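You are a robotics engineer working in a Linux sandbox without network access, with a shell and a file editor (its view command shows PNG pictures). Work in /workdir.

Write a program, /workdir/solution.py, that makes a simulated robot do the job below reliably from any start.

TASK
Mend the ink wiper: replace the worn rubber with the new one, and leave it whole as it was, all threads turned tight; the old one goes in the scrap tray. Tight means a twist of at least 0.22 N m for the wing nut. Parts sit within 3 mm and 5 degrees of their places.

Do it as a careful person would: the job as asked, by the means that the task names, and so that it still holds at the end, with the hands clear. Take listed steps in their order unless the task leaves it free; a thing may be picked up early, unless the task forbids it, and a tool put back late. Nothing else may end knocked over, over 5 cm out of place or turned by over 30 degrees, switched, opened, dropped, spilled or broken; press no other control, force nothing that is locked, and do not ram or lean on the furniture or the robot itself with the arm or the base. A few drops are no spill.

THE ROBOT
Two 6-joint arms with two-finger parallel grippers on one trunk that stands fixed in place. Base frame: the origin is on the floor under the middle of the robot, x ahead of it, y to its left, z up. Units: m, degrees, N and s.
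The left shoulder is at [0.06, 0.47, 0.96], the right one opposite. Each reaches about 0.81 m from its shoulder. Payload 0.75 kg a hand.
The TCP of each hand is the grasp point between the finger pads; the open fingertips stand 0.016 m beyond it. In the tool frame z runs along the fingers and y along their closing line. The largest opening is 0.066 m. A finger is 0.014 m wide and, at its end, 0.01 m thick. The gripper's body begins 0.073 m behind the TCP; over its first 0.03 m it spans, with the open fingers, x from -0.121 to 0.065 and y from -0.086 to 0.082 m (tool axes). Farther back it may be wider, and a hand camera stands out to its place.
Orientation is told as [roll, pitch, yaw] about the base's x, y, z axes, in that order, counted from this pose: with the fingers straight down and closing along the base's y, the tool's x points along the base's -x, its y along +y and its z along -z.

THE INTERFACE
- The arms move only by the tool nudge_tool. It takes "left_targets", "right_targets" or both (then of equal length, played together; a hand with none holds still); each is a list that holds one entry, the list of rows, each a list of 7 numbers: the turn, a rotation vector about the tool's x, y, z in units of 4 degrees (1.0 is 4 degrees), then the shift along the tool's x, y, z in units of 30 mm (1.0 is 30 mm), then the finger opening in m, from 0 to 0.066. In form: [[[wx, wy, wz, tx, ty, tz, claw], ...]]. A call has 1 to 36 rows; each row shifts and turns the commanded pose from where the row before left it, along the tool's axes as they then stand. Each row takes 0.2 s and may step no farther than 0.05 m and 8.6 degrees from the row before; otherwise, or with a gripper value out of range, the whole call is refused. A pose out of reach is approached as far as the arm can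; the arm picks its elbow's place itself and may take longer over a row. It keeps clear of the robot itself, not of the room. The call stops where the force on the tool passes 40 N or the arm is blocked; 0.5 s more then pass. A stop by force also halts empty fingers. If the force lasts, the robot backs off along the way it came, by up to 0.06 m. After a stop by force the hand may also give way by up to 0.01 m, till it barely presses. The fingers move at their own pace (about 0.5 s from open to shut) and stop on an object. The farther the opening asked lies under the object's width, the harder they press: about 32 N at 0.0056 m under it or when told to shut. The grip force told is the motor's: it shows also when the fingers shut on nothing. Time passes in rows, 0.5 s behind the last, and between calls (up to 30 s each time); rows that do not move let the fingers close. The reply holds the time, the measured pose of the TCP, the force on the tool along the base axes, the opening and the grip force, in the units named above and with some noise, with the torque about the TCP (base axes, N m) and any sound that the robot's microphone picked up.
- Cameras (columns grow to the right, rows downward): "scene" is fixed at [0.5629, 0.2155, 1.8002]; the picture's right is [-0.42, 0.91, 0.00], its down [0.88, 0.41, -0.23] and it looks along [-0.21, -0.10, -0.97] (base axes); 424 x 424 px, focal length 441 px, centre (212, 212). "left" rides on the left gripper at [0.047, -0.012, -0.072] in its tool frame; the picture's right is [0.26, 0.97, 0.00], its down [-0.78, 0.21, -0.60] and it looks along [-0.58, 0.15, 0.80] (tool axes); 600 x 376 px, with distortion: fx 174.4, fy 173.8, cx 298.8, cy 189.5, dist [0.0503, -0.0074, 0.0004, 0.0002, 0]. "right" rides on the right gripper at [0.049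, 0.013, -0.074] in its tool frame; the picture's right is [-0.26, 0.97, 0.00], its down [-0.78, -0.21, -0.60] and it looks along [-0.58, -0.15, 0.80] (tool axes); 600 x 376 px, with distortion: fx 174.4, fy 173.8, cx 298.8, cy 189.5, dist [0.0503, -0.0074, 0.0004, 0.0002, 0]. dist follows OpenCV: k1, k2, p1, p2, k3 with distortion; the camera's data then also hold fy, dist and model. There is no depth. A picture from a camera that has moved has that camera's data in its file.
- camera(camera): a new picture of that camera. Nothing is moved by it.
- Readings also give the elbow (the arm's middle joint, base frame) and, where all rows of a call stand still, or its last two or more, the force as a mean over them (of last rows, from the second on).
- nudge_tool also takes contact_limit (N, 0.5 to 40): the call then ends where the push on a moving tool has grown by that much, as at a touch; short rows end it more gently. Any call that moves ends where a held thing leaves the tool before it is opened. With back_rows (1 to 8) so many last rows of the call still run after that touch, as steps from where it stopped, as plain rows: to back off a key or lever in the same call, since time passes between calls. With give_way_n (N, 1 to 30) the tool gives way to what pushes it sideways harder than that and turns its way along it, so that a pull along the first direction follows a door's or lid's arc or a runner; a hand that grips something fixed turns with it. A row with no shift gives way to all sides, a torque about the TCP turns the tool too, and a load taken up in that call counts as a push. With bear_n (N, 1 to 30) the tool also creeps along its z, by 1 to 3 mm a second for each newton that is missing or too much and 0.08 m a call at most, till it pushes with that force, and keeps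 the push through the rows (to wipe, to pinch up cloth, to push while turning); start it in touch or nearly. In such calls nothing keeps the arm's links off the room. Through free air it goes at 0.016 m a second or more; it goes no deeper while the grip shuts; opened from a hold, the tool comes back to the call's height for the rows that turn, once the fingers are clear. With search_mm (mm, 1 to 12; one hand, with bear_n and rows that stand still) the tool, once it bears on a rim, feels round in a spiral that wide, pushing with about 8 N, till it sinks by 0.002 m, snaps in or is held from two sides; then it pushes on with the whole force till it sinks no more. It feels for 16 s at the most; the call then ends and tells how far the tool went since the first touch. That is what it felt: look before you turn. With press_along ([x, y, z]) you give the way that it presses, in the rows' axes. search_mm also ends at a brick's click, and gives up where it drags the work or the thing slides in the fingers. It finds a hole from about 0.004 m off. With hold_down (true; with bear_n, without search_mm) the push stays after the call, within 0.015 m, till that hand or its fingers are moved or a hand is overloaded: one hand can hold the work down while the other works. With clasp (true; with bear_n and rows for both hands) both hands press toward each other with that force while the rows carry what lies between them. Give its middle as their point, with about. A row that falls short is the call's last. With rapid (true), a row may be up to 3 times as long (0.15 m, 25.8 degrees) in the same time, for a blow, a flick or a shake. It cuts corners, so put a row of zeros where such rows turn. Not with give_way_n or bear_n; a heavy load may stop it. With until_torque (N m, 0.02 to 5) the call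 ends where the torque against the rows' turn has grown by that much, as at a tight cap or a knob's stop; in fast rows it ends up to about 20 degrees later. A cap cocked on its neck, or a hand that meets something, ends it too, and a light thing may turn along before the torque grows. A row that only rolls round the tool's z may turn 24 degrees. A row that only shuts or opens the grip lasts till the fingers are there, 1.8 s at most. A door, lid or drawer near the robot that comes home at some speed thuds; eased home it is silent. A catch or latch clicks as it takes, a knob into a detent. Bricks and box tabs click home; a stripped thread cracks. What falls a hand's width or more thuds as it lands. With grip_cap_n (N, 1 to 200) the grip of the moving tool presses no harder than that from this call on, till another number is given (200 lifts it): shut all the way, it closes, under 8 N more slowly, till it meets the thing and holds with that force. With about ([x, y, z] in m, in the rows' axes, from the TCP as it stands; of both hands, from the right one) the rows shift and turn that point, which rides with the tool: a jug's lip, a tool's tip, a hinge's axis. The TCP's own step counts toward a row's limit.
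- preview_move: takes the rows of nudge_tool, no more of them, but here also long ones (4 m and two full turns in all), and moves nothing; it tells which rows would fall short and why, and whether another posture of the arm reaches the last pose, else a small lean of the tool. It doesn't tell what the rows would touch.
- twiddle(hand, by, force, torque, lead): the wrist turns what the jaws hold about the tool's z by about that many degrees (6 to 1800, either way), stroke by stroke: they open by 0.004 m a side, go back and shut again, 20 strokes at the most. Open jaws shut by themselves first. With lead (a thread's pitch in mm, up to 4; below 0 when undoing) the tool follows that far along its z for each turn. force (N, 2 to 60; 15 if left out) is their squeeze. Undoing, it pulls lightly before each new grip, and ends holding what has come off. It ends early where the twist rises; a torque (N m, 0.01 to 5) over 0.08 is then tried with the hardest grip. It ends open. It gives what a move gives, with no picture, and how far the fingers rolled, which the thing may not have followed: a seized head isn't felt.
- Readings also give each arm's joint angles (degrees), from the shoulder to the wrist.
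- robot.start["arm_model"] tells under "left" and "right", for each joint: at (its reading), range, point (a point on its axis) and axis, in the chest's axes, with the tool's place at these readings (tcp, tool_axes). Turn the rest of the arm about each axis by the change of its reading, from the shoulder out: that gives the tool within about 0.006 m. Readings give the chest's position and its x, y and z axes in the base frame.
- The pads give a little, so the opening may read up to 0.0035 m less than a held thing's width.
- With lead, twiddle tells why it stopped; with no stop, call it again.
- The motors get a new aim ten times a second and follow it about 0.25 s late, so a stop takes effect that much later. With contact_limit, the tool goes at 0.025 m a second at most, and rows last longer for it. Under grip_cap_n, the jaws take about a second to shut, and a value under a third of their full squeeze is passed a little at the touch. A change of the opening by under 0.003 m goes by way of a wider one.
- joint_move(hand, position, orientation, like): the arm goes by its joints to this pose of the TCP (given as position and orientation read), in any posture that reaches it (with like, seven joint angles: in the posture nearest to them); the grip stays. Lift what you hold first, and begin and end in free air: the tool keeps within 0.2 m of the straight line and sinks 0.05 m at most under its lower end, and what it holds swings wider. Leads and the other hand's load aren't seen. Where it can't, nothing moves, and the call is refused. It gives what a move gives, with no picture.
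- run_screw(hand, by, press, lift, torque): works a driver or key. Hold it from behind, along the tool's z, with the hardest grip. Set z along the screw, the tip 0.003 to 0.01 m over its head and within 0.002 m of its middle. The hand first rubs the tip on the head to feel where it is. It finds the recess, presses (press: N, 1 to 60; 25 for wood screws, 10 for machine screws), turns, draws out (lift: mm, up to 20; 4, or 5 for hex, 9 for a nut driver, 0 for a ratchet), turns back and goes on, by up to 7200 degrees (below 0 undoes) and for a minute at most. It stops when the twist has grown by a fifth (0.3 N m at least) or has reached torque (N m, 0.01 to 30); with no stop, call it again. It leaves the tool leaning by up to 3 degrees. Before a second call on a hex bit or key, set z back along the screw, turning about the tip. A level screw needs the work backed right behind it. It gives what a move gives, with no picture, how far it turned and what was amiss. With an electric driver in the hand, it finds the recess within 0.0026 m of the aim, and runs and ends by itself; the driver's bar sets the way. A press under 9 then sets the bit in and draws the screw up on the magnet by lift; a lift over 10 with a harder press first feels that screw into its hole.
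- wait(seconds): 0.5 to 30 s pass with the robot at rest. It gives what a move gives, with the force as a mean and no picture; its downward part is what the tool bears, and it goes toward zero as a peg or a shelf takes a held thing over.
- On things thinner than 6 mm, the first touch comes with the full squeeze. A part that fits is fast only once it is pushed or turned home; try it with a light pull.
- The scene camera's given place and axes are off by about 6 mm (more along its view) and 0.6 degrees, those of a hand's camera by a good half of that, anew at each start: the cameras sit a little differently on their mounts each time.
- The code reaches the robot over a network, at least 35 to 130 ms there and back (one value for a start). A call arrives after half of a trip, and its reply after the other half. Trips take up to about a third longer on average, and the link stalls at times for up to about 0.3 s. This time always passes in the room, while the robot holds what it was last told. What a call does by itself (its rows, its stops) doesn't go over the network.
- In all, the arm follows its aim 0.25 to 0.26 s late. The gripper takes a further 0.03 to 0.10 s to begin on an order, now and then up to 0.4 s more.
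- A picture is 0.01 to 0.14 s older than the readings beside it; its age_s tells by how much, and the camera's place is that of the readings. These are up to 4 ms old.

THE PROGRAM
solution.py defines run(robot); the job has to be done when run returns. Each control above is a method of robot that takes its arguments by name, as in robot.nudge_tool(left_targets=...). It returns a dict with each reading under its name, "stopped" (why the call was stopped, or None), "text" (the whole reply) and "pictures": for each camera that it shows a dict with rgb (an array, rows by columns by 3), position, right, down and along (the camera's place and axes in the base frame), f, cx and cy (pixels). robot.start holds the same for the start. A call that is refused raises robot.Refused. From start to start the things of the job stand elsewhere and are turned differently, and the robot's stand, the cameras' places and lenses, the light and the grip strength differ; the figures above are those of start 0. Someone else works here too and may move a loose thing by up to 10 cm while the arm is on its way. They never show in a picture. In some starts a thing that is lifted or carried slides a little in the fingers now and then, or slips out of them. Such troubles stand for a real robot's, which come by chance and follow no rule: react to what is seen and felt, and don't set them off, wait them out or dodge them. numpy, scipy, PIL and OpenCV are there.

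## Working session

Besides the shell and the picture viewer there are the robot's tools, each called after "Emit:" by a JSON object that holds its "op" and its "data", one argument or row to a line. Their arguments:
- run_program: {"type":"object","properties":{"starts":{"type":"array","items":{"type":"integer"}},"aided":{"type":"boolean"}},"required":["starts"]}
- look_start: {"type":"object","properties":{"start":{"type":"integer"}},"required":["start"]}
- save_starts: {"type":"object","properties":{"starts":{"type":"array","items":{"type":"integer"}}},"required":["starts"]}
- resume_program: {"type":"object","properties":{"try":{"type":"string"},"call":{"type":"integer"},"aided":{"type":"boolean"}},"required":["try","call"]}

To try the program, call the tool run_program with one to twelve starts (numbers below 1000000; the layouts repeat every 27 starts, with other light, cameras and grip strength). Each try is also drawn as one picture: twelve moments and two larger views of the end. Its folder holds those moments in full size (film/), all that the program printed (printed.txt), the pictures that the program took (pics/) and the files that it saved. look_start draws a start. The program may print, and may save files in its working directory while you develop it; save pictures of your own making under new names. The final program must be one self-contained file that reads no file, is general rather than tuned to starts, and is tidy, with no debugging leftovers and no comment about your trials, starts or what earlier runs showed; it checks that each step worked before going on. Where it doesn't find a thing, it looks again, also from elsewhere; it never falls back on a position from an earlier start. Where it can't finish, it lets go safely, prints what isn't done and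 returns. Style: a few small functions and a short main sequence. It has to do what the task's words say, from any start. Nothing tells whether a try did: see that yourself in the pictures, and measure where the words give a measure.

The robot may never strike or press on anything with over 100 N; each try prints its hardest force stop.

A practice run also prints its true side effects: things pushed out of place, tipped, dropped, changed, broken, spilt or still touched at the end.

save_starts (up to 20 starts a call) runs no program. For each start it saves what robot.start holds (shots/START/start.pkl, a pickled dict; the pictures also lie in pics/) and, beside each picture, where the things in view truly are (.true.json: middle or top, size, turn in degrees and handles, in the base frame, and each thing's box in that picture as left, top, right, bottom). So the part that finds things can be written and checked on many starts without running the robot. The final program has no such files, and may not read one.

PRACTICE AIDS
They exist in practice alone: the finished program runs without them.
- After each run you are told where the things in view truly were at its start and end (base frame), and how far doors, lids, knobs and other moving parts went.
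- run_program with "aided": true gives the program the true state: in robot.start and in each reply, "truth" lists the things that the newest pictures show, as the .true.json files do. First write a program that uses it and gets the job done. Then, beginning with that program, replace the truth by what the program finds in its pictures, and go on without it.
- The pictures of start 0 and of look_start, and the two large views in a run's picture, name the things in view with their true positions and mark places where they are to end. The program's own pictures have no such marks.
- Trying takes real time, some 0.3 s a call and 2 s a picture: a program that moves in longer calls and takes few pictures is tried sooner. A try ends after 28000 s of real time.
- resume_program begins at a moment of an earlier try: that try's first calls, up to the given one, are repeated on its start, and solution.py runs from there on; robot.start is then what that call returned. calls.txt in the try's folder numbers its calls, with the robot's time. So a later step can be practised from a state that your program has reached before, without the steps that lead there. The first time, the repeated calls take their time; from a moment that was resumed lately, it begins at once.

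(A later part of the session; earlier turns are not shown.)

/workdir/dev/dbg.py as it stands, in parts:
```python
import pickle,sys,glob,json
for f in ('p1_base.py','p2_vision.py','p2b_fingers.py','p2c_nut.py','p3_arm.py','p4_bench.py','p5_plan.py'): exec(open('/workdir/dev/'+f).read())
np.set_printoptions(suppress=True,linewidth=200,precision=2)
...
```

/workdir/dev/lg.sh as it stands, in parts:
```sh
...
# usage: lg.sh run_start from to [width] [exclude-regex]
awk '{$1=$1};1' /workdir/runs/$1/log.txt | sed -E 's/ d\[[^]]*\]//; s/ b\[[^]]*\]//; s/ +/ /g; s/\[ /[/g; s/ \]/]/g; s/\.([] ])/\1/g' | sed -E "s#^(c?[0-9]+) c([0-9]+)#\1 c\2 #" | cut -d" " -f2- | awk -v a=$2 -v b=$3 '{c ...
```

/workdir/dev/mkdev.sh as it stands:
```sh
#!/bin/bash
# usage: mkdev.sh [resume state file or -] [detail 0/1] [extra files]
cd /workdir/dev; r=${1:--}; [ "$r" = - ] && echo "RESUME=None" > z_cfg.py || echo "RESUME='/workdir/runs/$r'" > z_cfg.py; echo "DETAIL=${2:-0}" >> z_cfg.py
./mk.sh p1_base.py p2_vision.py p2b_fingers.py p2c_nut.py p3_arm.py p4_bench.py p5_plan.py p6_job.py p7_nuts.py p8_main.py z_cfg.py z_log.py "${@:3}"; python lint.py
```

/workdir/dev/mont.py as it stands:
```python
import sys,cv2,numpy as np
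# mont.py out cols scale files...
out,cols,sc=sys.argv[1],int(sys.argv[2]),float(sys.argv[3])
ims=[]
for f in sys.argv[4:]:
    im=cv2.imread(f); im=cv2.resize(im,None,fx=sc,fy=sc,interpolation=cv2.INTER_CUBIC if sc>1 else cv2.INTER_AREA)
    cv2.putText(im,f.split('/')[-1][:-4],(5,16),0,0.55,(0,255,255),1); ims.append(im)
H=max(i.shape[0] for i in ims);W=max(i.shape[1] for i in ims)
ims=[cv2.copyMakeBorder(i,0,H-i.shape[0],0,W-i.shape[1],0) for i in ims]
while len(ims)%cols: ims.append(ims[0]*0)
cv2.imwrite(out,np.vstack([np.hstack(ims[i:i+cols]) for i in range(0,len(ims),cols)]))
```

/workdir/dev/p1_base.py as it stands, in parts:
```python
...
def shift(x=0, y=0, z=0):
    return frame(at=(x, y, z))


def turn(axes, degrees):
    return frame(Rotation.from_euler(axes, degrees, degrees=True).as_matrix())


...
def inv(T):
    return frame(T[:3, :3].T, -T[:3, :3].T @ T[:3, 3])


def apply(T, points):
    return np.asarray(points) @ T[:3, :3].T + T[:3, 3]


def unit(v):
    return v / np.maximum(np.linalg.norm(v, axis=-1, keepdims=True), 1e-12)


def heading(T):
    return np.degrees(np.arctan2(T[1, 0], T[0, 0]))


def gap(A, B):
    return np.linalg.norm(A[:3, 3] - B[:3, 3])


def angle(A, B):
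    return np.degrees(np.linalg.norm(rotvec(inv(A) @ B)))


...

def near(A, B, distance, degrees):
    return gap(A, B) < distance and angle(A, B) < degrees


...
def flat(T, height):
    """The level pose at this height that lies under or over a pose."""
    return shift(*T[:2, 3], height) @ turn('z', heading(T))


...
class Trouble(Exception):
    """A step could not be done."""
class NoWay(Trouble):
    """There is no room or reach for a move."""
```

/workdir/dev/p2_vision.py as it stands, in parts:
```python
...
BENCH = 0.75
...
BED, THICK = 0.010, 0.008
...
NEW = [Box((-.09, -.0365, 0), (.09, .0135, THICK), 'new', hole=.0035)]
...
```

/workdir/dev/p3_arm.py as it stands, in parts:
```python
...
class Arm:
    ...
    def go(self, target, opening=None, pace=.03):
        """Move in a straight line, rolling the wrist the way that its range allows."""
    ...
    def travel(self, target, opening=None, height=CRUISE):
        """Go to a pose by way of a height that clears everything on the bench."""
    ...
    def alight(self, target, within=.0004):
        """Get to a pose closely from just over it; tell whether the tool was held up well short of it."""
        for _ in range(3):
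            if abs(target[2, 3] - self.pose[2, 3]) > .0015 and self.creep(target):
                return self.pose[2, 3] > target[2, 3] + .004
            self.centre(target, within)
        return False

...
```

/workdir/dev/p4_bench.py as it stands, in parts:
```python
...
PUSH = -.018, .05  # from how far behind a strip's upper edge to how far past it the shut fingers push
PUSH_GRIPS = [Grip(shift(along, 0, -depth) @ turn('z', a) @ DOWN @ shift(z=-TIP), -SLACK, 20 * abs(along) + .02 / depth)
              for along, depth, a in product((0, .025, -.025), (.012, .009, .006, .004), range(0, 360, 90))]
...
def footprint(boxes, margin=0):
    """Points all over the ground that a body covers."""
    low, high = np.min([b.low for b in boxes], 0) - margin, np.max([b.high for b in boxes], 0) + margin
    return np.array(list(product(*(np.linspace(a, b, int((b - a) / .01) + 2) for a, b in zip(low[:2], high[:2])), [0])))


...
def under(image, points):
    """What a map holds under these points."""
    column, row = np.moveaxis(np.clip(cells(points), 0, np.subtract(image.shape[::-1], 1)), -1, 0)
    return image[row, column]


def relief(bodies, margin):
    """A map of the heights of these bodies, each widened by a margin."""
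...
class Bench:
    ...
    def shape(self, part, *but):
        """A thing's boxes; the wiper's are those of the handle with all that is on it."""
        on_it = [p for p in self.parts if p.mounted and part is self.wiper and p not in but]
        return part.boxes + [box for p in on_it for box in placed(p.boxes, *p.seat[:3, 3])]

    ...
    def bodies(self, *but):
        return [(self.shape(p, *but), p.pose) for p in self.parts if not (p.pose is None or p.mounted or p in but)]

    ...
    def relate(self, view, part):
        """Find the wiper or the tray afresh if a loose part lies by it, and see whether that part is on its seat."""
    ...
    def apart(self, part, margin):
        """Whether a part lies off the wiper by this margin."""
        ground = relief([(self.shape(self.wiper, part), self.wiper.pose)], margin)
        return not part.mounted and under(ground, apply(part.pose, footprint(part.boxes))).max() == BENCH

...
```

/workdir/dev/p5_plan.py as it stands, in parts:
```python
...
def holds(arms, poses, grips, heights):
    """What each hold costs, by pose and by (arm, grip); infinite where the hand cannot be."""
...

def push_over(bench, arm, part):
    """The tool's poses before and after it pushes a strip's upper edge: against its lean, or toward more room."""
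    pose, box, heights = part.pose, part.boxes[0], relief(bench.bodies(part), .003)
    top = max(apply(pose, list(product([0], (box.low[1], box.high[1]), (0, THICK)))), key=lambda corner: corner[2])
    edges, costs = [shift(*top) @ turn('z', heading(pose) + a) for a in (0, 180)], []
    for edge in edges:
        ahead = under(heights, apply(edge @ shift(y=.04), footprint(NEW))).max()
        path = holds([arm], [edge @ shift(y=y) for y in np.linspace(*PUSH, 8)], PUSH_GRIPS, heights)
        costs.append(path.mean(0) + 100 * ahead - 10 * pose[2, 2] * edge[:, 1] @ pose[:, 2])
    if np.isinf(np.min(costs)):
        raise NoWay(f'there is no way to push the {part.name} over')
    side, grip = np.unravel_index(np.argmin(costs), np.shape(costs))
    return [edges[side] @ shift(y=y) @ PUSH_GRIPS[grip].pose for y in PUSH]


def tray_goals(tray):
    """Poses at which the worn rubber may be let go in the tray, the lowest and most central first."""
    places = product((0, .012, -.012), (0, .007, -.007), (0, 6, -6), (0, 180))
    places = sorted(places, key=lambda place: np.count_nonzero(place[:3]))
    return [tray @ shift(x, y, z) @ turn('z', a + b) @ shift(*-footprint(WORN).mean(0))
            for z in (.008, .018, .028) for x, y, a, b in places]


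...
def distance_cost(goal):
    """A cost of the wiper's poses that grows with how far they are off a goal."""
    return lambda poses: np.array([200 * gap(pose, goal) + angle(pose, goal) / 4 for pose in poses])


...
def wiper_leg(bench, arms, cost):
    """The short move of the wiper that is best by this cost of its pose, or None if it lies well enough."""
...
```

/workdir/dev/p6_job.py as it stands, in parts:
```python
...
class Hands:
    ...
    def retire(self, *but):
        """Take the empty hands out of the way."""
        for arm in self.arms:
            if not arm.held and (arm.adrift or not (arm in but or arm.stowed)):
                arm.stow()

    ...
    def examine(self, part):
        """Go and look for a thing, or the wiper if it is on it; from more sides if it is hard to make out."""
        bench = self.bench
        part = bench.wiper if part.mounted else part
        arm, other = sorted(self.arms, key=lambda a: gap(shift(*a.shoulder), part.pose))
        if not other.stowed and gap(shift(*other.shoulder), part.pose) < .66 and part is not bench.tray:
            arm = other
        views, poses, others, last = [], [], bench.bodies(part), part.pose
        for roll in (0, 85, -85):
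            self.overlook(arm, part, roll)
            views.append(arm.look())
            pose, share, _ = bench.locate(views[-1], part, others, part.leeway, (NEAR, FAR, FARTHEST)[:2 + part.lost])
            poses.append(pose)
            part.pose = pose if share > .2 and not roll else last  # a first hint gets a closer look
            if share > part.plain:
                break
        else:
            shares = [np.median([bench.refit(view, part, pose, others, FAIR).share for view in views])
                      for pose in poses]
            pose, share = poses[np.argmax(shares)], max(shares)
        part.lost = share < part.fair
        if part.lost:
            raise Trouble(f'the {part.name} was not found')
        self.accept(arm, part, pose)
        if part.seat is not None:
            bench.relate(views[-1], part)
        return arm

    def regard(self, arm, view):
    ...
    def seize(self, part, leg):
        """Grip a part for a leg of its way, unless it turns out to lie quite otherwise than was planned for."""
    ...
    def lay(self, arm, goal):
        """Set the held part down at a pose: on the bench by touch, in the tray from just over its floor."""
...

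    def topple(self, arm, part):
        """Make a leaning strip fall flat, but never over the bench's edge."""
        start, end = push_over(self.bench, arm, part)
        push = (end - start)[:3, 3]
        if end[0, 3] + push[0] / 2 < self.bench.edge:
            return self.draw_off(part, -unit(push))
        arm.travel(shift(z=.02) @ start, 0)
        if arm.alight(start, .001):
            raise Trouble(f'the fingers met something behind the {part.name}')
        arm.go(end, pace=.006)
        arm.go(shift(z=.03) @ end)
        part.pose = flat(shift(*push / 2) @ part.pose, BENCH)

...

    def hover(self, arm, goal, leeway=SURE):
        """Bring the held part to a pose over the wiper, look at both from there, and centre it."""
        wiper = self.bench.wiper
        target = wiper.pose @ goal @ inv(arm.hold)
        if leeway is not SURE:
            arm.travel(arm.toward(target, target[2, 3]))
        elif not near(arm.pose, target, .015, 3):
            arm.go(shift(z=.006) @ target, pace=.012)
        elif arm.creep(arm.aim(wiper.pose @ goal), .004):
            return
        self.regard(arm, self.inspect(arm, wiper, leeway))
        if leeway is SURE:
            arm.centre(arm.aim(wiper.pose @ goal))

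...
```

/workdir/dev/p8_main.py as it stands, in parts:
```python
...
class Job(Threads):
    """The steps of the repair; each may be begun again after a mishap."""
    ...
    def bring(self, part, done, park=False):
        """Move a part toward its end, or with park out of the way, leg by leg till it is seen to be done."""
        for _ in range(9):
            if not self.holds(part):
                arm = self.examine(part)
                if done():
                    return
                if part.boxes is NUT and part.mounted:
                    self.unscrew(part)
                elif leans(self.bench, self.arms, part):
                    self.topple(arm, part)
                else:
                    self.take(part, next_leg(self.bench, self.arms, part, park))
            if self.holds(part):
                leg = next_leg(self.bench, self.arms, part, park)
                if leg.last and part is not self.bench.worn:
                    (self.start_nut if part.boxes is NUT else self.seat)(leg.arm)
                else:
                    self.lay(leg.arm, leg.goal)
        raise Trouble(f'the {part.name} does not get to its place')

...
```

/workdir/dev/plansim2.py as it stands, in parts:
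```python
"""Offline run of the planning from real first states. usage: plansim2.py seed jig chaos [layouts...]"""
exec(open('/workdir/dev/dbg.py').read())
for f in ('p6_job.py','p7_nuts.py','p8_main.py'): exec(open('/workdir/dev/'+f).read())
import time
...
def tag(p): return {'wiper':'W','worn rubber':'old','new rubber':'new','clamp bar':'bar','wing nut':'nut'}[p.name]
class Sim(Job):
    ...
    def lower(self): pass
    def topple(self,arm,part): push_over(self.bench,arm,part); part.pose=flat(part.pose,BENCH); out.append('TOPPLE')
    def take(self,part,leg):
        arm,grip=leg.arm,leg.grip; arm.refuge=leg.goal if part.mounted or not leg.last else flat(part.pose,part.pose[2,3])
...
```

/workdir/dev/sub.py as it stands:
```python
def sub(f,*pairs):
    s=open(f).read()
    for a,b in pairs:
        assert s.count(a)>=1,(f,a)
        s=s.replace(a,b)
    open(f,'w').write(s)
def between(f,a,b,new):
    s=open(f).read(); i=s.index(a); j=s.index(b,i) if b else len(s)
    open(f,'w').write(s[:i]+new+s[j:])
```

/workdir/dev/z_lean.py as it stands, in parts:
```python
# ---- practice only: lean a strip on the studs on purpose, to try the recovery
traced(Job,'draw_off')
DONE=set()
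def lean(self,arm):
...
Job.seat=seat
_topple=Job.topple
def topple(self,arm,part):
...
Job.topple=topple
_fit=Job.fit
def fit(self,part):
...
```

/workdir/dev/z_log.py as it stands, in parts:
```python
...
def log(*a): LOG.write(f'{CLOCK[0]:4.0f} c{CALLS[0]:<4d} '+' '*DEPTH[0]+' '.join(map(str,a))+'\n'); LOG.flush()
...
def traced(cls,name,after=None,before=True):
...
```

```bash
cd /workdir/dev; python - <<'P'
from sub import *
between('p5_plan.py','def push_over(','def tray_goals','''def push_over(bench, arms, part):
    """An arm, and its poses before and after it pushes a strip over against its lean; None if it cannot safely."""
    pose, box, heights = part.pose, part.boxes[0], relief(bench.bodies(part), .003)
    top = max(apply(pose, list(product([0], (box.low[1], box.high[1]), (0, THICK)))), key=lambda corner: corner[2])
    edges, costs = [shift(*top) @ turn('z', heading(pose) + a) for a in (0, 180)], []
    for edge in edges:
        ahead, against = under(heights, apply(edge @ shift(y=.04), footprint(NEW))).max(), edge[:3, 1] @ downhill(pose)
        path = holds(arms, [edge @ shift(y=y) for y in np.linspace(*PUSH, 8)], PUSH_GRIPS, heights)
        safe = against > -.25 and (edge @ shift(y=.085))[0, 3] > bench.edge
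        costs.append(np.where(safe, path.mean(0) + 100 * ahead - 10 * against, np.inf))
    if np.isinf(np.min(costs)):
        return None
    side, option = np.unravel_index(np.argmin(costs), np.shape(costs))
    arm, grip = list(product(arms, PUSH_GRIPS))[option]
    return arm, *(edges[side] @ shift(y=y) @ grip.pose for y in PUSH)


def wiper_retreat(bench, arms, part):
    """The move that takes the wiper from under a strip that leans on it."""
    cost = distance_cost(shift(*-.06 * unit(downhill(part.pose))) @ bench.wiper.pose)
    if bench.apart(part, .005) or not (leg := wiper_leg(bench, arms, lambda poses: 3 * cost(poses))):
        raise NoWay(f'there is no way to lay the {part.name} flat')
    return leg


''')
sub('p1_base.py',('''def near(A''','''def downhill(T):
    """The level way in which a pose's xy plane falls, the longest at half a right angle."""
    return T[2, 2] * T[:3, 2] * (1, 1, 0)


def near(A'''))
between('p6_job.py','    def topple(','    def hover(','''    def topple(self, part):
        """Make a leaning strip fall flat; where it cannot be pushed over, slide the wiper from under it."""
        if push := push_over(self.bench, self.arms, part):
            arm, start, end = push
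            self.retire(arm)
            arm.travel(shift(z=.02) @ start, 0)
            if arm.alight(start, .001):
                raise Trouble(f'the fingers met something behind the {part.name}')
            arm.go(end, pace=.006)
            arm.go(shift(z=.03) @ end)
            part.pose = flat(shift(*(end - start)[:3, 3] / 2) @ part.pose, BENCH)
        elif self.seize(self.bench.wiper, leg := wiper_retreat(self.bench, self.arms, part)):
            leg.arm.go(shift(z=.004) @ leg.goal @ inv(leg.arm.hold), pace=.006)
            part.pose = flat(part.pose, BENCH)
            self.lay(leg.arm, leg.goal)

''')
sub('p8_main.py',('''                arm = self.examine(part)
                if done():''','''                self.examine(part)
                if done():'''),('self.topple(arm, part)','self.topple(part)'))
s=open('plansim2.py').read()
s=s.replace("    def topple(self,arm,part): push_over(self.bench,arm,part); part.pose=flat(part.pose,BENCH); out.append('TOPPLE')\n","    def topple(self,part): push_over(self.bench,self.arms,part) or wiper_retreat(self.bench,self.arms,part); part.pose=flat(part.pose,BENCH); out.append('TOPPLE')\n")
open('plansim2.py','w').write(s)
P
grep -n "= self.examine" p*.py; cp simhook.py simhook_old.py; cat simhook.py; cat > simhook.py <<'P'
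RES=[]
def probe(self,part):
    b=self.bench; old=part.pose,part.mounted; r=[]
    for th in (45,56):
        part.mounted=False; part.pose=b.wiper.pose@shift(0,-.003-.033/np.tan(np.radians(th)),0)@turn('x',th)@shift(y=.0365)
        p=push_over(b,self.arms,part)
        try: l=wiper_retreat(b,self.arms,part); d='D%.0f'%(gap(l.goal,b.wiper.pose)*1000)
        except NoWay: d='-'
        r.append(('P' if p else '-')+d)
    part.pose,part.mounted=old; RES.append(tag(part)+':'+'/'.join(r))
_t,_s=Sim.take,Sim.seat
def take(self,part,leg):
    if part is self.bench.worn and part.mounted: probe(self,part)
    _t(self,part,leg)
def seat(self,arm):
    if arm.held is self.bench.new:
        probe(self,arm.held); raise Trouble('enough') if 0 else KeyboardInterrupt
    _s(self,arm)
Sim.take,Sim.seat=take,seat
_run=run
def run(r):
    RES.clear()
    try: _run(r)
    except KeyboardInterrupt: pass
    out[:]=['OK']+RES
P
(OMP_NUM_THREADS=1 timeout 170 python plansim2.py 1 0 0 0 1 2 3 4 5 6 7 8 9 10 11 12 > s0.txt 2>&1 &  OMP_NUM_THREADS=1 timeout 170 python plansim2.py 1 0 0 13 14 15 16 17 18 19 20 21 22 23 24 25 26 > s1.txt 2>&1; wait); cat s0.txt s1.txt | awk '{print $2,$7,$8,$9}' | column -c 160
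```

```text
bash: column: command not found
```

```bash
cd /workdir/dev; cat s0.txt s1.txt | cut -c1-90 | head -70; cat simhook_old.py
```

```text
1_0 L5 GOOD 0 3 OK old:P-/P- new:P-/P- [13s]
1_2 L7 GOOD 0 3 OK old:-D30/-D60 new:-D30/-D30 [10s]
1_16 L3 GOOD 0 3 OK old:-D60/-D60 new:-D61/-D60 [10s]
1_21 L0 GOOD 0 3 OK old:-D50/-D60 new:-D50/-D60 [15s]
1_22 L2 GOOD 0 3 OK old:-D50/-D50 new:-D50/-D50 [12s]
1_23 L5 GOOD 0 3 OK old:P-/P- new:P-/P- [13s]
1_24 L6 GOOD 0 3 OK old:PD45/PD45 new:PD45/PD45 [17s]
1_25 L8 GOOD 0 3 OK old:P-/P- new:P-/P- [12s]
1_26 L9 GOOD 0 3 OK old:-D32/-D41 new:-D32/-D40 [12s]
1_27 L11 GOOD 0 3 OK old:-D45/-- new:-D45/-- [11s]
1_28 L12 GOOD 0 3 OK old:P-/P- new:P-/P- [15s]
1_32 L5 GOOD 0 3 OK old:P-/P- new:P-/P- [13s]
1_33 L7 GOOD 0 3 OK old:--/-- new:--/-- [9s]
1_17 L21 GOOD 0 3 OK old:-D60/-D60 new:-D60/-D60 [11s]
1_18 L24 GOOD 0 3 OK old:PD54/PD41 new:PD54/PD54 [11s]
1_19 L25 GOOD 0 3 OK old:-D61/-D51 new:-D61/-D51 [11s]
1_20 L26 GOOD 0 3 OK old:PD30/PD30 new:PD30/PD30 [13s]
1_29 L15 GOOD 0 3 OK old:PD61/PD61 new:PD61/PD61 [16s]
1_30 L18 GOOD 0 3 OK old:-D41/-D41 new:-D41/-D41 [12s]
1_31 L26 GOOD 0 3 OK old:PD20/P- new:PD20/P- [11s]
1_35 L13 GOOD 0 3 OK old:--/-- new:--/-- [10s]
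1_36 L19 GOOD 0 3 OK old:P-/P- new:P-/P- [17s]
1_37 L22 GOOD 0 3 OK old:-D61/-D61 new:-D61/-D61 [16s]
1_39 L15 GOOD 0 3 OK old:PD54/PD54 new:PD54/PD54 [13s]
1_40 L18 GOOD 0 3 OK old:PD32/PD32 new:PD32/PD32 [9s]
1_45 L13 GOOD 0 3 OK old:-D54/-D63 new:-D51/-D63 [12s]
```

```bash
cd /workdir/dev; cp simhook.py simhook_lean.py; cp simhook_old.py simhook.py; python - <<'P'
from sub import *
sub('p6_job.py',('''            bench.relate(views[-1], part)
        return arm
''','''            bench.relate(views[-1], part)
'''))
sub('p5_plan.py',('shift(y=.085))[0, 3]','shift(y=.075))[0, 3]'))
between('z_lean.py','_topple=Job.topple','_fit=Job.fit','''_po,_wr=push_over,wiper_retreat
def push_over(bench,arms,part):
    r=_po(bench,arms,part); log('push',r and (r[0].side,(r[2]-r[1])[:3,3]*1000,r[2][0,3]),'edge',bench.edge,'slope',part.pose[2,1]); return r
''')
sub('z_lean.py',("traced(Job,'draw_off')\n",""))
P
grep -n "examine(" p*.py; ./mkdev.sh - 0 z_lean.py
```

```text
p6_job.py:88:    def examine(self, part):
p6_job.py:268:            self.examine(self.bench.wiper)
p7_nuts.py:32:        self.examine(nut)
p8_main.py:20:                self.examine(part)
p8_main.py:42:            self.examine(self.bench.tray)
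p8_main.py:66:        self.examine(wiper)
p8_main.py:75:            self.examine(other)
plansim.py:21:    def examine(self,p): pass
plansim2.py:29:    def examine(self,p):
undefined set()
unused [] ['_wr']
```

Emit:
{"op": "run_program", "data": {
  "starts": [1028,1029,1022,1017,1012,1019],
  "aided": true
}}

```text
start 1028: the program ran to its end; ended at 1339 s after 1236 calls; force stops 0; side effects: none; picture: runs/050_start1028/film.png
truly, at the start (base frame, m): wiper handle middle [0.485, 0.014, 0.767], turned -114.0 degrees; new rubber middle [0.527, 0.165, 0.761], turned 179.0 degrees; clamp bar middle [0.463, 0.024, 0.772], turned -114.0 degrees; wing nut middle [0.486, 0.074, 0.785], turned -114.0 degrees; wing nut middle [0.441, -0.026, 0.785], turned -114.0 degrees; worn rubber middle [0.453, 0.029, 0.764], turned -114.0 degrees; tray top [0.481, -0.182, 0.754], turned -81.0 degrees; spares board middle [0.432, 0.28, 0.759], turned -89.0 degrees; scrap tray middle [0.481, -0.182, 0.765], turned -81.0 degrees
truly, at the end (base frame, m): wiper handle middle [0.365, -0.008, 0.767], turned -100.0 degrees; new rubber middle [0.331, -0.002, 0.764], turned -100.0 degrees; clamp bar middle [0.488, -0.301, 0.754], turned 179.0 degrees; wing nut middle [0.38, 0.257, 0.767], turned -2.0 degrees; wing nut middle [0.37, -0.301, 0.759], turned -2.0 degrees; worn rubber middle [0.478, -0.183, 0.758], turned -171.0 degrees; tray top [0.482, -0.181, 0.754], turned -81.0 degrees; cardboard sheet middle [0.425, -0.54, 0.752], turned -90.0 degrees; masking tape wad middle [0.482, -0.515, 0.758], turned -115.0 degrees; bottle cap middle [0.604, -0.553, 0.89], turned -162.0 degrees; cardboard disc middle [0.533, -0.51, 0.751], turned -90.0 degrees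; rubber band middle [0.536, -0.563, 0.752], turned -90.0 degrees; masking tape wad middle [0.544, -0.579, 0.759], turned -138.0 degrees; rubber band middle [0.508, -0.381, 0.751], turned -90.0 degrees; ink bottle middle [0.604, -0.553, 0.822], turned -162.0 degrees; spares board middle [0.432, 0.28, 0.759], turned -89.0 degrees
Beginning again: the fingers did not close on the new rubber
Beginning again: leaned on purpose
Beginning again: leaned on purpose
Beginning again: the new rubber does not go over the studs

start 1029: the program ran to its end; ended at 831 s after 770 calls; force stops 0; side effects: none; picture: runs/050_start1029/film.png
truly, at the start (base frame, m): wiper handle middle [0.406, 0.033, 0.767], turned -75.0 degrees; new rubber middle [0.418, 0.33, 0.772], turned -117.0 degrees; clamp bar middle [0.383, 0.027, 0.772], turned -75.0 degrees; wing nut middle [0.369, 0.08, 0.785], turned -75.0 degrees; wing nut middle [0.397, -0.026, 0.785], turned -75.0 degrees; worn rubber middle [0.372, 0.024, 0.764], turned -75.0 degrees; tray top [0.43, -0.169, 0.754], turned -77.0 degrees; scrap tray middle [0.43, -0.169, 0.765], turned -77.0 degrees; spares board middle [0.405, 0.333, 0.759], turned -85.0 degrees; rubber band middle [0.459, -0.331, 0.751], turned -90.0 degrees; cord offcut middle [0.511, -0.332, 0.752]; foam offcut middle [0.635, 0.344, 0.752]; flowered cloth middle [0.643, 0.412, 0.753]; cloth scrap middle [0.526, 0.508, 0.751]; rubber band middle [0.489, -0.4, 0.755], turned -90.0 degrees; rubber band middle [0.482, -0.401, 0.752], turned -90.0 degrees
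truly, at the end (base frame, m): wiper handle middle [0.409, 0.034, 0.767], turned -73.0 degrees; new rubber middle [0.375, 0.024, 0.764], turned -73.0 degrees; clamp bar middle [0.467, 0.157, 0.754], turned -1.0 degrees; wing nut middle [0.543, 0.217, 0.759], turned 92.0 degrees; wing nut middle [0.512, -0.278, 0.759], turned 46.0 degrees; worn rubber middle [0.428, -0.168, 0.758], turned 13.0 degrees; tray top [0.43, -0.169, 0.754], turned -77.0 degrees; cardboard sheet middle [0.375, -0.49, 0.752], turned -90.0 degrees; masking tape wad middle [0.432, -0.465, 0.758], turned -115.0 degrees; bottle cap middle [0.554, -0.503, 0.89], turned -162.0 degrees; masking tape wad middle [0.494, -0.529, 0.759], turned -138.0 degrees; spares board middle [0.405, 0.333, 0.759], turned -85.0 degrees; ink bottle middle [0.554, -0.503, 0.822], turned -162.0 degrees; rubber band middle [0.48, -0.405, 0.754], turned -90.0 degrees; rubber band middle [0.482, -0.401, 0.752], turned -90.0 degrees; rubber band middle [0.489, -0.4, 0.755], turned -90.0 degrees
Beginning again: leaned on purpose
Beginning again: the left arm was stopped: stopped in row 5 (left hand): the held thing left the tool; the commanded pose is now the measured one

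start 1022: the program ran to its end; ended at 939 s after 784 calls; force stops 0; side effects: none; picture: runs/050_start1022/film.png
truly, at the start (base frame, m): wiper handle middle [0.431, -0.103, 0.767], turned -42.0 degrees; new rubber middle [0.458, 0.165, 0.769], turned -86.0 degrees; clamp bar middle [0.416, -0.12, 0.772], turned -42.0 degrees; wing nut middle [0.375, -0.084, 0.785], turned -42.0 degrees; wing nut middle [0.457, -0.157, 0.785], turned -42.0 degrees; worn rubber middle [0.408, -0.129, 0.764], turned -42.0 degrees; tray top [0.454, -0.328, 0.754], turned -86.0 degrees; spares board middle [0.438, 0.196, 0.759], turned -101.0 degrees; scrap tray middle [0.454, -0.328, 0.765], turned -86.0 degrees
truly, at the end (base frame, m): wiper handle middle [0.423, -0.035, 0.767], turned -40.0 degrees; new rubber middle [0.4, -0.062, 0.764], turned -40.0 degrees; clamp bar middle [0.417, -0.461, 0.755], turned 1.0 degrees; wing nut middle [0.385, -0.222, 0.759], turned 1.0 degrees; wing nut middle [0.464, -0.208, 0.759], turned 45.0 degrees; worn rubber middle [0.451, -0.331, 0.758], turned -176.0 degrees; tray top [0.454, -0.328, 0.754], turned -86.0 degrees; cardboard sheet middle [0.425, -0.64, 0.752], turned -90.0 degrees; masking tape wad middle [0.482, -0.615, 0.758], turned -115.0 degrees; rubber band middle [0.508, -0.481, 0.751], turned -90.0 degrees; rubber band middle [0.53, -0.555, 0.754], turned -90.0 degrees; scrap tray middle [0.454, -0.328, 0.765], turned -86.0 degrees; rubber band middle [0.532, -0.551, 0.752], turned -90.0 degrees; rubber band middle [0.539, -0.55, 0.755], turned -90.0 degrees; rubber band middle [0.538, -0.549, 0.751], turned -90.0 degrees; bottle cap middle [0.604, -0.653, 0.89], turned -162.0 degrees
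Beginning again: leaned on purpose
Beginning again: leaned on purpose

start 1017: the program ran to its end; ended at 1416 s after 883 calls; force stops 0; side effects: none; picture: runs/050_start1017/film.png
truly, at the start (base frame, m): wiper handle middle [0.426, -0.118, 0.767], turned -103.0 degrees; new rubber middle [0.372, 0.15, 0.769], turned -117.0 degrees; clamp bar middle [0.403, -0.113, 0.772], turned -103.0 degrees; wing nut middle [0.415, -0.059, 0.785], turned -103.0 degrees; wing nut middle [0.391, -0.166, 0.785], turned -103.0 degrees; worn rubber middle [0.392, -0.11, 0.764], turned -103.0 degrees; tray top [0.399, -0.327, 0.754], turned -73.0 degrees; spares board middle [0.404, 0.185, 0.759], turned -96.0 degrees; scrap tray middle [0.399, -0.327, 0.765], turned -73.0 degrees; foam offcut middle [0.635, 0.194, 0.752]; rubber band middle [0.458, -0.481, 0.751], turned -90.0 degrees; cord offcut middle [0.511, -0.482, 0.752]; flowered cloth middle [0.643, 0.261, 0.753]; jar lid middle [0.564, -0.526, 0.813], turned -90.0 degrees
truly, at the end (base frame, m): wiper handle middle [0.374, -0.096, 0.767], turned -112.0 degrees; new rubber middle [0.372, 0.15, 0.769], turned -117.0 degrees; clamp bar middle [0.325, -0.077, 0.77], turned -112.0 degrees; wing nut middle [0.318, -0.225, 0.759], turned 1.0 degrees; wing nut middle [0.56, -0.239, 0.759], turned 89.0 degrees; worn rubber middle [0.342, -0.083, 0.764], turned -112.0 degrees; tray top [0.399, -0.327, 0.754], turned -73.0 degrees; cardboard sheet middle [0.375, -0.64, 0.752], turned -90.0 degrees; masking tape wad middle [0.432, -0.615, 0.758], turned -115.0 degrees; rubber band middle [0.458, -0.481, 0.751], turned -90.0 degrees; bottle cap middle [0.554, -0.653, 0.89], turned -162.0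 degrees; rubber band middle [0.48, -0.555, 0.754], turned -90.0 degrees; rubber band middle [0.482, -0.551, 0.752], turned -90.0 degrees; rubber band middle [0.489, -0.55, 0.755], turned -90.0 degrees; rubber band middle [0.488, -0.549, 0.751], turned -90.0 degrees; cardboard disc middle [0.483, -0.61, 0.751], turned -90.0 degrees
Beginning again: the right arm was stopped: stopped in row 2 (right hand): the held thing left the tool; the commanded pose is now the measured one
Beginning again: the clamp bar was not found
Beginning again: the clamp bar was not found
Beginning again: the clamp bar was not found
Beginning again: the clamp bar was not found
Beginning again: the clamp bar was not found
Beginning again: the clamp bar was not found
Beginning again: the clamp bar was not found
Beginning again: the clamp bar was not found
Beginning again: the clamp bar was not found
Beginning again: the clamp bar was not found
Beginning again: the clamp bar was not found
Beginning again: there is no way to move the clamp bar
Beginning again: there is no way to move the clamp bar
Stopped: the work on the clamp bar keeps failing. Not done: put_by clamp bar, remove worn rubber, fit new rubber, fit clamp bar, fasten wing nut, fasten wing nut, throw_out worn rubber, put_back wiper

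start 1012: the program ran to its end; ended at 1860 s after 1212 calls; force stops 0; side effects: sq worn on the floor; sq worn was dropped, not set down; picture: runs/050_start1012/film.png
truly, at the start (base frame, m): wiper handle middle [0.461, 0.078, 0.767], turned -77.0 degrees; new rubber middle [0.542, 0.386, 0.762], turned -16.0 degrees; clamp bar middle [0.438, 0.073, 0.772], turned -77.0 degrees; wing nut middle [0.425, 0.126, 0.785], turned -77.0 degrees; wing nut middle [0.451, 0.019, 0.785], turned -77.0 degrees; worn rubber middle [0.427, 0.07, 0.764], turned -77.0 degrees; tray top [0.54, -0.128, 0.754], turned -105.0 degrees; spares board middle [0.473, 0.368, 0.759], turned -101.0 degrees; scrap tray middle [0.54, -0.128, 0.765], turned -105.0 degrees; foam offcut middle [0.735, 0.394, 0.752]; flowered cloth middle [0.743, 0.461, 0.753]; cloth scrap middle [0.626, 0.558, 0.751]
truly, at the end (base frame, m): wiper handle middle [0.417, 0.057, 0.767], turned -82.0 degrees; new rubber middle [0.638, 0.255, 0.754], turned -16.0 degrees; clamp bar middle [0.532, 0.178, 0.754], turned -1.0 degrees; wing nut middle [0.609, 0.361, 0.759], turned 45.0 degrees; wing nut middle [0.592, -0.339, 0.763], turned 2.0 degrees; worn rubber middle [0.259, -0.076, 0.004], turned 80.0 degrees; tray top [0.54, -0.128, 0.754], turned -105.0 degrees; cardboard sheet middle [0.475, -0.44, 0.752], turned -90.0 degrees; spares board middle [0.473, 0.368, 0.759], turned -101.0 degrees; masking tape wad middle [0.532, -0.415, 0.758], turned -115.0 degrees; bottle cap middle [0.654, -0.453, 0.89], turned -162.0 degrees; masking tape wad middle [0.594, -0.479, 0.759], turned -138.0 degrees; cardboard disc middle [0.583, -0.41, 0.751], turned -90.0 degrees
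Beginning again: leaned on purpose
Beginning again: the worn rubber is not where it was
Beginning again: the fingers met something over the worn rubber
Beginning again: there is no way to lay the worn rubber flat
Beginning again: there is no way to lay the worn rubber flat
Beginning again: there is no way to lay the worn rubber flat
Beginning again: there is no way to lay the worn rubber flat
Beginning again: there is no way to move the worn rubber
Beginning again: the worn rubber is not where it was
Beginning again: there is no way to lay the worn rubber flat
Beginning again: the worn rubber was not found
Beginning again: the worn rubber is not where it was
Beginning again: there is no way to move the worn rubber
Beginning again: the worn rubber is not where it was
Stopped: the work on the worn rubber keeps failing. Not done: remove worn rubber, fit new rubber, fit clamp bar, fasten wing nut, fasten wing nut, throw_out worn rubber, put_back wiper

start 1019: the program ran to its end; ended at 913 s after 772 calls; force stops 0; side effects: none; picture: runs/050_start1019/film.png
truly, at the start (base frame, m): wiper handle middle [0.433, 0.079, 0.767], turned -90.0 degrees; new rubber middle [0.326, 0.322, 0.77], turned -91.0 degrees; clamp bar middle [0.409, 0.079, 0.772], turned -90.0 degrees; wing nut middle [0.409, 0.134, 0.785], turned -90.0 degrees; wing nut middle [0.409, 0.024, 0.785], turned -90.0 degrees; worn rubber middle [0.398, 0.079, 0.764], turned -90.0 degrees; tray top [0.398, -0.176, 0.754], turned -91.0 degrees; spares board middle [0.362, 0.36, 0.759], turned -96.0 degrees; scrap tray middle [0.398, -0.176, 0.765], turned -91.0 degrees; foam offcut middle [0.635, 0.344, 0.752]; flowered cloth middle [0.643, 0.412, 0.753]; cloth scrap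 middle [0.526, 0.508, 0.751]; rubber band middle [0.459, -0.331, 0.751], turned -90.0 degrees
truly, at the end (base frame, m): wiper handle middle [0.43, 0.081, 0.767], turned -88.0 degrees; new rubber middle [0.395, 0.08, 0.764], turned -88.0 degrees; clamp bar middle [0.49, 0.342, 0.754], turned 91.0 degrees; wing nut middle [0.493, 0.222, 0.759], turned 3.0 degrees; wing nut middle [0.569, 0.221, 0.759], turned 89.0 degrees; worn rubber middle [0.4, -0.179, 0.758], turned 178.0 degrees; tray top [0.398, -0.176, 0.754], turned -91.0 degrees; cardboard sheet middle [0.375, -0.49, 0.752], turned -90.0 degrees; masking tape wad middle [0.432, -0.465, 0.758], turned -115.0 degrees; bottle cap middle [0.554, -0.503, 0.89], turned -162.0 degrees; spares board middle [0.362, 0.36, 0.759], turned -96.0 degrees; rubber band middle [0.486, -0.513, 0.752], turned -90.0 degrees; masking tape wad middle [0.494, -0.529, 0.759], turned -138.0 degrees; cardboard disc middle [0.483, -0.46, 0.751], turned -90.0 degrees; ink bottle middle [0.554, -0.503, 0.822], turned -162.0 degrees; cloth scrap middle [0.526, 0.508, 0.751]
Beginning again: leaned on purpose
Beginning again: the right arm was stopped: stopped in row 5 (right hand): the held thing left the tool; the commanded pose is now the measured one
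Beginning again: leaned on purpose
```

```bash
cd /workdir/dev; f() { sed -E 's/ +/ /g; s/\[ /[/g; s/ \]/]/g; s/\.([] ])/\1/g' | cut -c1-160; }; echo 1012; awk '/LEAN/,0' ../runs/050_start1012/log.txt | grep -E "LEAN|locate worn|push|wiper_leg|TROUBLE|leg |closed|topple|take|lay" | f | head -48; echo 1017; awk '/STOP/,0' ../runs/050_start1017/log.txt | grep -E "STOP|locate clamp|TROUBLE|update|missing" | f | head -14
```

```text
1012
 598 c515 LEAN worn rubber -0.009957077758001903
 620 c532 locate worn rubber [19.3 31.9 22.4 9.3 -1.2 -0.2] s0.53 n167 k62 [402.3 26.8 772.4 -97.6] worn[259 -76 4]y80.0t0
 628 c534 locate worn rubber [-12.4 -0.8 -7 13.7 0.5 0.6] s0.90 n106 k5 [404.3 39 765.1 -95.6] worn[259 -76 4]y80.0t0
 628 c534 leg left g2.4 [506.9 60 750 -90] False
 628 c534 take worn rubber left g2.4
 644 c538 locate worn rubber [-1.8 0.2 -2 -4.2 2.5 -1.4] s0.42 n102 k31 [405.5 40.7 765.5 -97] worn[259 -76 4]y80.0t0
 644 c538 TROUBLE the worn rubber is not where it was
 666 c550 locate worn rubber [1 25.7 -3.2 5 -5.9 -1.1] s0.73 n149 k62 [428.9 35 774.5 -96.9] worn[259 -76 4]y80.0t0
 674 c552 locate worn rubber [0.5 15.8 22.1 -34.6 8.3 0.5] s0.92 n123 k62 [432.7 36.7 801.3 -98.5] worn[259 -76 4]y80.0t0
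 674 c552 leg right g0.8 [533.1 -134.3 758 165.3] True
 674 c552 take worn rubber right g0.8
 683 c554 locate worn rubber [11 -23.1 -42.8 20.6 -1.8 1.5] s0.84 n111 k31 [403.9 31.5 767.9 -96.8] worn[259 -76 4]y80.0t0
 688 c556 locate worn rubber [-7.4 24.9 -7.5 -19.8 0.7 -0.2] s0.72 n183 k62 [430.6 35.4 766.5 -97.4] worn[259 -76 4]y80.0t0
 697 c558 locate worn rubber [-2 -1.5 33.3 -1.5 0.4 -0.6] s0.90 n125 k31 [432.6 37 799.8 -98] worn[259 -76 4]y80.0t0
 697 c558 leg right g1.1 [533.1 -134.3 758 165.3] True
 697 c558 take worn rubber right g1.1
 704 c560 locate worn rubber [10.6 -22.7 -42 21.8 -0.5 0.9] s0.84 n120 k31 [403.7 31 767.9 -96.8] worn[259 -76 4]y80.0t0
 708 c562 locate worn rubber [-7.9 24.9 -7.5 -19.9 0.6 -0.2] s0.73 n186 k62 [430.5 35.5 766.8 -97.4] worn[259 -76 4]y80.0t0
 717 c564 locate worn rubber [-1.9 -1.3 32.8 -2.2 0.3 -0.7] s0.90 n124 k31 [432.6 36.9 799.6 -98] worn[259 -76 4]y80.0t0
 717 c564 leg right g1.1 [533.1 -134.3 758 165.3] True
 717 c564 take worn rubber right g1.1
 725 c566 locate worn rubber [9.2 -22.4 -44.2 20.9 -0.4 0.9] s0.80 n112 k31 [403.5 32.4 766 -96.9] worn[259 -76 4]y80.0t0
 730 c568 locate worn rubber [-6.5 25.9 -5.2 -18.2 0.4 -0.2] s0.71 n184 k62 [430.5 35.4 766.7 -97.4] worn[259 -76 4]y80.0t0
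 738 c570 locate worn rubber [-1.8 -1.1 33.8 -1.9 0.6 -0.7] s0.89 n122 k31 [432.8 36.7 800.4 -98] worn[259 -76 4]y80.0t0
 738 c570 leg right g1.1 [533.1 -134.3 758 165.3] True
 738 c570 take worn rubber right g1.1
 745 c572 locate worn rubber [10.5 -22.7 -42.9 21.7 -0.6 0.9] s0.85 n124 k31 [403.7 31 767.7 -96.8] worn[259 -76 4]y80.0t0
 749 c574 locate worn rubber [-7.8 24.8 -7.9 -19.1 0.8 -0.2] s0.76 n185 k62 [430.5 35.4 766.1 -97.4] worn[259 -76 4]y80.0t0
 757 c576 locate worn rubber [-1.9 -1 32.9 -2.9 0.1 -0.7] s0.91 n123 k31 [432.5 36.7 799 -97.9] worn[259 -76 4]y80.0t0
 757 c576 leg right g1.1 [533.1 -134.3 758 165.3] True
 757 c576 take worn rubber right g1.1
 764 c578 locate worn rubber [10.3 -22.2 -42.7 22.1 -0.1 0.7] s0.83 n122 k31 [403.7 30.9 767.4 -96.9] worn[259 -76 4]y80.0t0
 769 c580 locate worn rubber [-7.8 25.1 -7.8 -18.6 0.6 -0.1] s0.72 n184 k62 [430.7 35.3 765.9 -97.4] worn[259 -76 4]y80.0t0
 777 c582 locate worn rubber [-2.4 -1.1 33.8 -2.9 -0.1 -0.6] s0.88 n123 k31 [432.6 37 799.7 -97.8] worn[259 -76 4]y80.0t0
 777 c582 leg right g1.1 [533.1 -134.3 758 165.3] True
 777 c582 take worn rubber right g1.1
 784 c584 locate worn rubber [10.9 -22.3 -42.2 22.2 -0.3 0.6] s0.82 n118 k31 [403.8 30.5 768.1 -96.8] worn[259 -76 4]y80.0t0
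 789 c586 locate worn rubber [-8.6 24.6 -8.1 -19.5 0.7 -0] s0.75 n183 k62 [430.5 35.7 766.3 -97.3] worn[259 -76 4]y80.0t0
 797 c588 locate worn rubber [-1.8 -1 33.8 -2.5 0.2 -0.7] s0.86 n122 k62 [432.7 36.9 800.1 -97.9] worn[259 -76 4]y80.0t0
 806 c590 locate worn rubber [-7.6 24.9 -5.9 -14.7 -0.4 -0.5] s0.64 n168 k62 [430.2 34.8 768.6 -98] worn[259 -76 4]y80.0t0
 806 c590 leg right g0.8 [533.1 -134.3 758 165.3] True
 806 c590 take worn rubber right g0.8
 818 c592 locate worn rubber [6.7 -25.8 -1.2 19.6 -0.2 -0.1] s0.78 n106 k31 [404.5 32.3 765.6 -97.1] worn[259 -76 4]y80.0t0
 824 c595 locate worn rubber [1.2 0.9 -2.4 -0.9 -1.2 -0.7] s0.79 n65 k31 [405.8 31 763.4 -98] worn[259 -76 4]y80.0t0
 854 c631 TROUBLE the fingers met something over the worn rubber
 878 c651 locate worn rubber [-6.7 -1.6 -3.2 2.4 0.9 0.6] s0.90 n88 k5 [405.8 37.7 759.9 -97.1] worn[259 -76 4]y80.0t0
 883 c653 locate worn rubber [-0.2 0.4 1.6 1 -0.2 0.1] s0.90 n80 k5 [405.9 37.8 759.6 -97.1] worn[259 -76 4]y80.0t0
 883 c653 topple worn rubber
1017
 558 c477 STOP stopped in row 2 (right hand): the held thing left the tool; the commanded pose is now the measured one
 558 c477 TROUBLE the right arm was stopped: stopped in row 2 (right hand): the held thing left the tool; the commanded pose is now the measured one
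 572 c487 locate clamp bar [0.9 -8.5 30.6 84.2 0.4 -0.8] s1.00 n119 k26 [291.3 -64.3 780.6 -82.3] clamp[296 -75 781]y-103.0t90
 594 c502 locate clamp bar [-22.2 -28.1 18 6.9 2.1 -8.8] s0.33 n91 k62 [302 -44.2 768 -111.5] clamp[347 -85 782]y-112.0t69
 600 c504 locate clamp bar [0 0 0 0 0 0] s0.00 n0 k62 [302 -44.2 768 -111.5] clamp[347 -85 782]y-112.0t69
 611 c506 locate clamp bar [50 10.8 22.1 -97.7 6.4 -15] s0.65 n79 k62 [323.8 -123.2 772.1 -87.4] clamp[347 -85 782]y-112.0t69
 611 c506 TROUBLE the clamp bar was not found
 625 c513 missing clamp bar
 628 c515 missing clamp bar
 636 c519 missing clamp bar
 643 c523 missing clamp bar
 648 c527 missing clamp bar
 652 c529 locate clamp bar [-22.4 -28.2 17.9 6.8 2.6 -8.7] s0.33 n88 k93 [302 -44 767.9 -111.4] clamp[347 -85 782]y-112.0t69
 659 c531 locate clamp bar [-219.4 -113.2 25 52.8 11.7 15.7] s0.74 n73 k93 [274.5 201.5 791.7 -84.9] clamp[347 -85 782]y-112.0t69
```

```bash
cd /workdir/dev; for s in 1028 1029 1022 1019; do echo "#### $s"; awk '/LEAN/{n=0} /LEAN/,0{ if ($0 ~ /LEAN|locate (worn|new)|push|wiper_leg|TROUBLE|closed/ && n++<7) print }' ../runs/050_start$s/log.txt | sed -E 's/ +/ /g; s/\[ /[/g; s/ \]/]/g; s/\.([] ])/\1/g; s/\] s[0-9.]+ n[0-9]+ k[0-9]+ \[[^]]*\]/]/' | cut -c1-130; done; ls ../runs/050_start1017/pics | grep png | sort -n | sed 's/.png//; s/_left/L/; s/_right/R/; s/_scene/S/' | awk '$1+0>440 && $1+0<600' | tr '\n' ' '
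```

```text
#### 1028
 791 c676 LEAN worn rubber -0.010462941055479333
 814 c693 locate worn rubber [-5.5 11.2 27.2 13.3 -0.6 0.4] worn[348 1 777]y-102.0t15
 817 c695 locate worn rubber [1.4 1.6 3.2 1.6 -1.4 -0.3] worn[348 1 777]y-102.0t15
 819 c697 locate worn rubber [-2.2 0.5 0.2 -0.5 0.5 0.1] worn[348 1 777]y-102.0t15
 846 c726 closed w49.1 [-8.9 -12 13.6]
 878 c759 locate worn rubber [2.4 0.7 -3.5 -0.2 -1.8 -0.9] worn[478 -183 758]y-171.0t0
 888 c764 locate new rubber [-0.5 -0.5 -0.7 0.1 -0.2 0.1] new[586 162 754]y-63.0t0
 938 c814 LEAN new rubber -0.006334696982872432
 959 c829 locate new rubber [-4.1 1.9 30.2 27 -2.3 -3.2] new[345 2 778]y-105.0t29
 964 c831 locate new rubber [-0.7 2.2 2.4 0.8 -1.7 0.3] new[345 2 778]y-105.0t29
 966 c833 locate new rubber [-1.4 0.1 0.6 0.3 -0.2 0.1] new[345 2 778]y-105.0t29
 986 c856 closed w49.5 [6.1 -13.2 10.2]
1222 c1129 TROUBLE the new rubber does not go over the studs
1264 c1161 locate new rubber [3.4 1.3 1.3 0 -2 -0.4] new[489 -61 754]y-151.0t0
#### 1029
 616 c567 LEAN worn rubber -0.008228524543883894
 638 c584 locate worn rubber [5.2 0.7 26.1 21.3 0.2 0.7] worn[371 24 777]y-72.0t23
 646 c586 locate worn rubber [4.9 -0.4 -4.4 -0.9 -1.1 -0.8] worn[371 24 777]y-72.0t23
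 647 c588 locate worn rubber [-1.1 0.8 0.2 2.2 -0.4 -0.2] worn[371 24 777]y-72.0t23
 665 c610 closed w49.3 [-7.4 -12 13.7]
 698 c642 locate worn rubber [-0.2 1.6 -6.2 0.3 -0.5 0.6] worn[428 -168 758]y13.0t0
 706 c647 locate new rubber [3.4 9.1 4.3 1.5 -0.1 -0.6] new[418 330 772]y-117.0t0
#### 1022
 659 c552 LEAN worn rubber -0.009315179317152956
 683 c569 locate worn rubber [0.5 9.4 28.1 31.2 -0.6 0.4] worn[372 -99 776]y-40.0t35
 691 c571 locate worn rubber [0.3 1.3 3.8 3.8 1.4 -0.7] worn[372 -99 776]y-40.0t35
 694 c573 locate worn rubber [0.7 -0.3 -0.8 -0.4 0.4 -0.1] worn[372 -99 776]y-40.0t35
 708 c588 closed w49.3 [6.7 -11.4 12.2]
 742 c618 locate worn rubber [0.4 2 -4.5 0.1 0.4 -0.1] worn[451 -331 758]y-176.0t0
 750 c623 locate new rubber [0.4 -0.4 2.8 -0.8 -4.1 1.5] new[458 165 769]y-86.0t4
 793 c657 LEAN new rubber -0.008538703618420605
 814 c672 locate new rubber [-9.2 -4.7 26.9 49.2 -1.4 -2.4] new[366 -106 772]y-43.0t50
 814 c672 push None edge 0.3358942794667569 slope 0.7600486560588281
 814 c672 wiper_leg right g2.1 [-3.2 49.9 0 0 0 0]
 840 c696 closed w29.4 [-3.8 45.5 30.7]
 861 c714 locate new rubber [-1.4 28.9 5.4 17.1 -2.1 -6.6] new[381 -86 760]y-49.0t9
 870 c716 locate new rubber [-2.6 -1.4 2.3 -8.4 3.8 0.2] new[381 -86 760]y-49.0t9
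#### 1019
 597 c513 LEAN worn rubber -0.007887180045794067
 638 c536 locate worn rubber [12.1 7.1 29.9 55.9 -0.3 -0.4] worn[394 81 773]y-88.0t56
 638 c536 push ('left', array([-68 , -2.6, 0]), np.float64(0.35320984389492066)) edge 0.2657032814718572 slope 0.8283642561506231
 655 c548 locate worn rubber [0.4 -10 -0.1 0.5 0.2 0] worn[348 79 754]y-88.0t180
 666 c552 locate worn rubber [-0.1 -1.3 -1.1 -0.3 0.1 -0.1] worn[348 79 754]y-88.0t180
 668 c554 locate worn rubber [-0.3 0.1 -0.3 0 0 0.1] worn[348 79 754]y-88.0t180
 688 c579 closed w49.0 [12.6 -11.1 17.2]
 827 c690 LEAN new rubber -0.008199368302165253
 845 c705 locate new rubber [0.5 7.5 18 2.3 1.5 0.8] new[394 81 768]y-88.0t11
 852 c707 locate new rubber [-0.9 1.6 0.2 6 -1.6 -0.4] new[394 81 768]y-88.0t11
 854 c709 locate new rubber [1.6 0.5 1 2.3 0.5 -0.2] new[394 81 768]y-88.0t11
 866 c723 closed w49.0 [7.6 -11.8 14.3]
 909 c769 locate new rubber [-2 -0.1 -0.2 1.6 0.4 -0] new[395 80 764]y-88.0t0
444R 456R 460R 461R 480R 483S 485R 487R 489R 521R 531S 533R 548R 551R 553R 560S 562L 566R 570L 574R 576R 579R 581R 588S 590L 594R 598L 
```

```bash
cd /workdir/dev; cp old/solution_v38.py ../solution.py; grep -E "push|topple" ../runs/050_start1017/log.txt | cut -c1-170; sed -n '/^def leaning/,/^def /p' p2_vision.py; sed -n 30,45p dbg.py; cd ../runs/050_start1017/pics; python /workdir/dev/mont.py /workdir/dev/m0.png 3 0.8 531_scene.png 533_right.png 548_right.png 551_right.png 553_right.png 560_scene.png
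```

```text
 572 c487  topple clamp bar
 572 c487   push ('right', array([ 66.3, -15.2,   0. ]), np.float64(0.33347634445491997)) edge 0.2660219859126237 slope 0.9946474100595011
1284 c801  topple clamp bar
1284 c801   push ('right', array([-63.2,  25. ,   0. ]), np.float64(0.29189688947277936)) edge 0.2660219859126237 slope 0.9420245855460897
def leaning(view, boxes, level):
    """Poses in which a strip that shows about at this level pose may stand on the bench and lean on something."""
    middle, eye = shift(*np.add(*boxes[0][:2]) / 2), view.pose[:3, 3]
    ray = (level @ middle)[:3, 3] - eye
    for tilt in (32, -32, 55, -55, 80, -80):
        height = BENCH + extent(boxes[0], tilt)[1] / 2
        plane = shift(*eye + ray * (height - eye[2]) / ray[2]) @ turn('xz', (tilt, heading(level))) @ inv(middle)
        pose = search(view, boxes, plane, .03, 4)[0]
        yield right_way_round(view, pose) if boxes is NEW else pose


def right_way_round(view, pose):
        s.d=d if d.startswith('/') else glob.glob('/workdir/runs/'+d+'*')[0]; s.S=pickle.load(open(s.d+'/shots.pkl','rb'))
        s.pics=sorted(glob.glob(s.d+'/pics/*_*.png'),key=lambda p:int(p.split('/')[-1].split('_')[0]))
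    def view(r,s):
        own=[p for p in r.pics if p.endswith(s['side']+'.png') and not p.split('/')[-1].startswith('000')]
        v=load(own[[x['call'] for x in r.S if x['side']==s['side']].index(s['call'])]); v.pose=s['tool']@s['mount']; mask_fingers(v,s['tool'],s['width']); return v
    def at(r,c): return [x for x in r.S if x['call']==c][0]
def BX(bs): return [Box(*b) for b in bs]
def iview(i):
    v=View.__new__(View); v.__dict__.update(i['view']); v.rgb=v.rgb.astype(np.float32); v.clear=v.clear.astype(np.float32); return v
def restore(run,call):
    R=Run(run); f=max((p for p in glob.glob(R.d+'/state*.pkl') if int(p.split('state')[-1][:-4])<=call),key=lambda p:int(p.split('state')[-1][:-4])); S=pickle.load(open(f,'rb'))
    class Rb: start=S['start']
    arms=[Arm(Rb,s) for s in('left','right')]; b=Bench()
    for p,d in zip(b.parts,S['parts']): p.__dict__.update(d)
    for a,d in zip(arms,S['arms']): a.__dict__.update(d)
    b.edge=S['edge']; return R,b,arms,[load(p) for p in R.pics if 'scene' in p][:]
```

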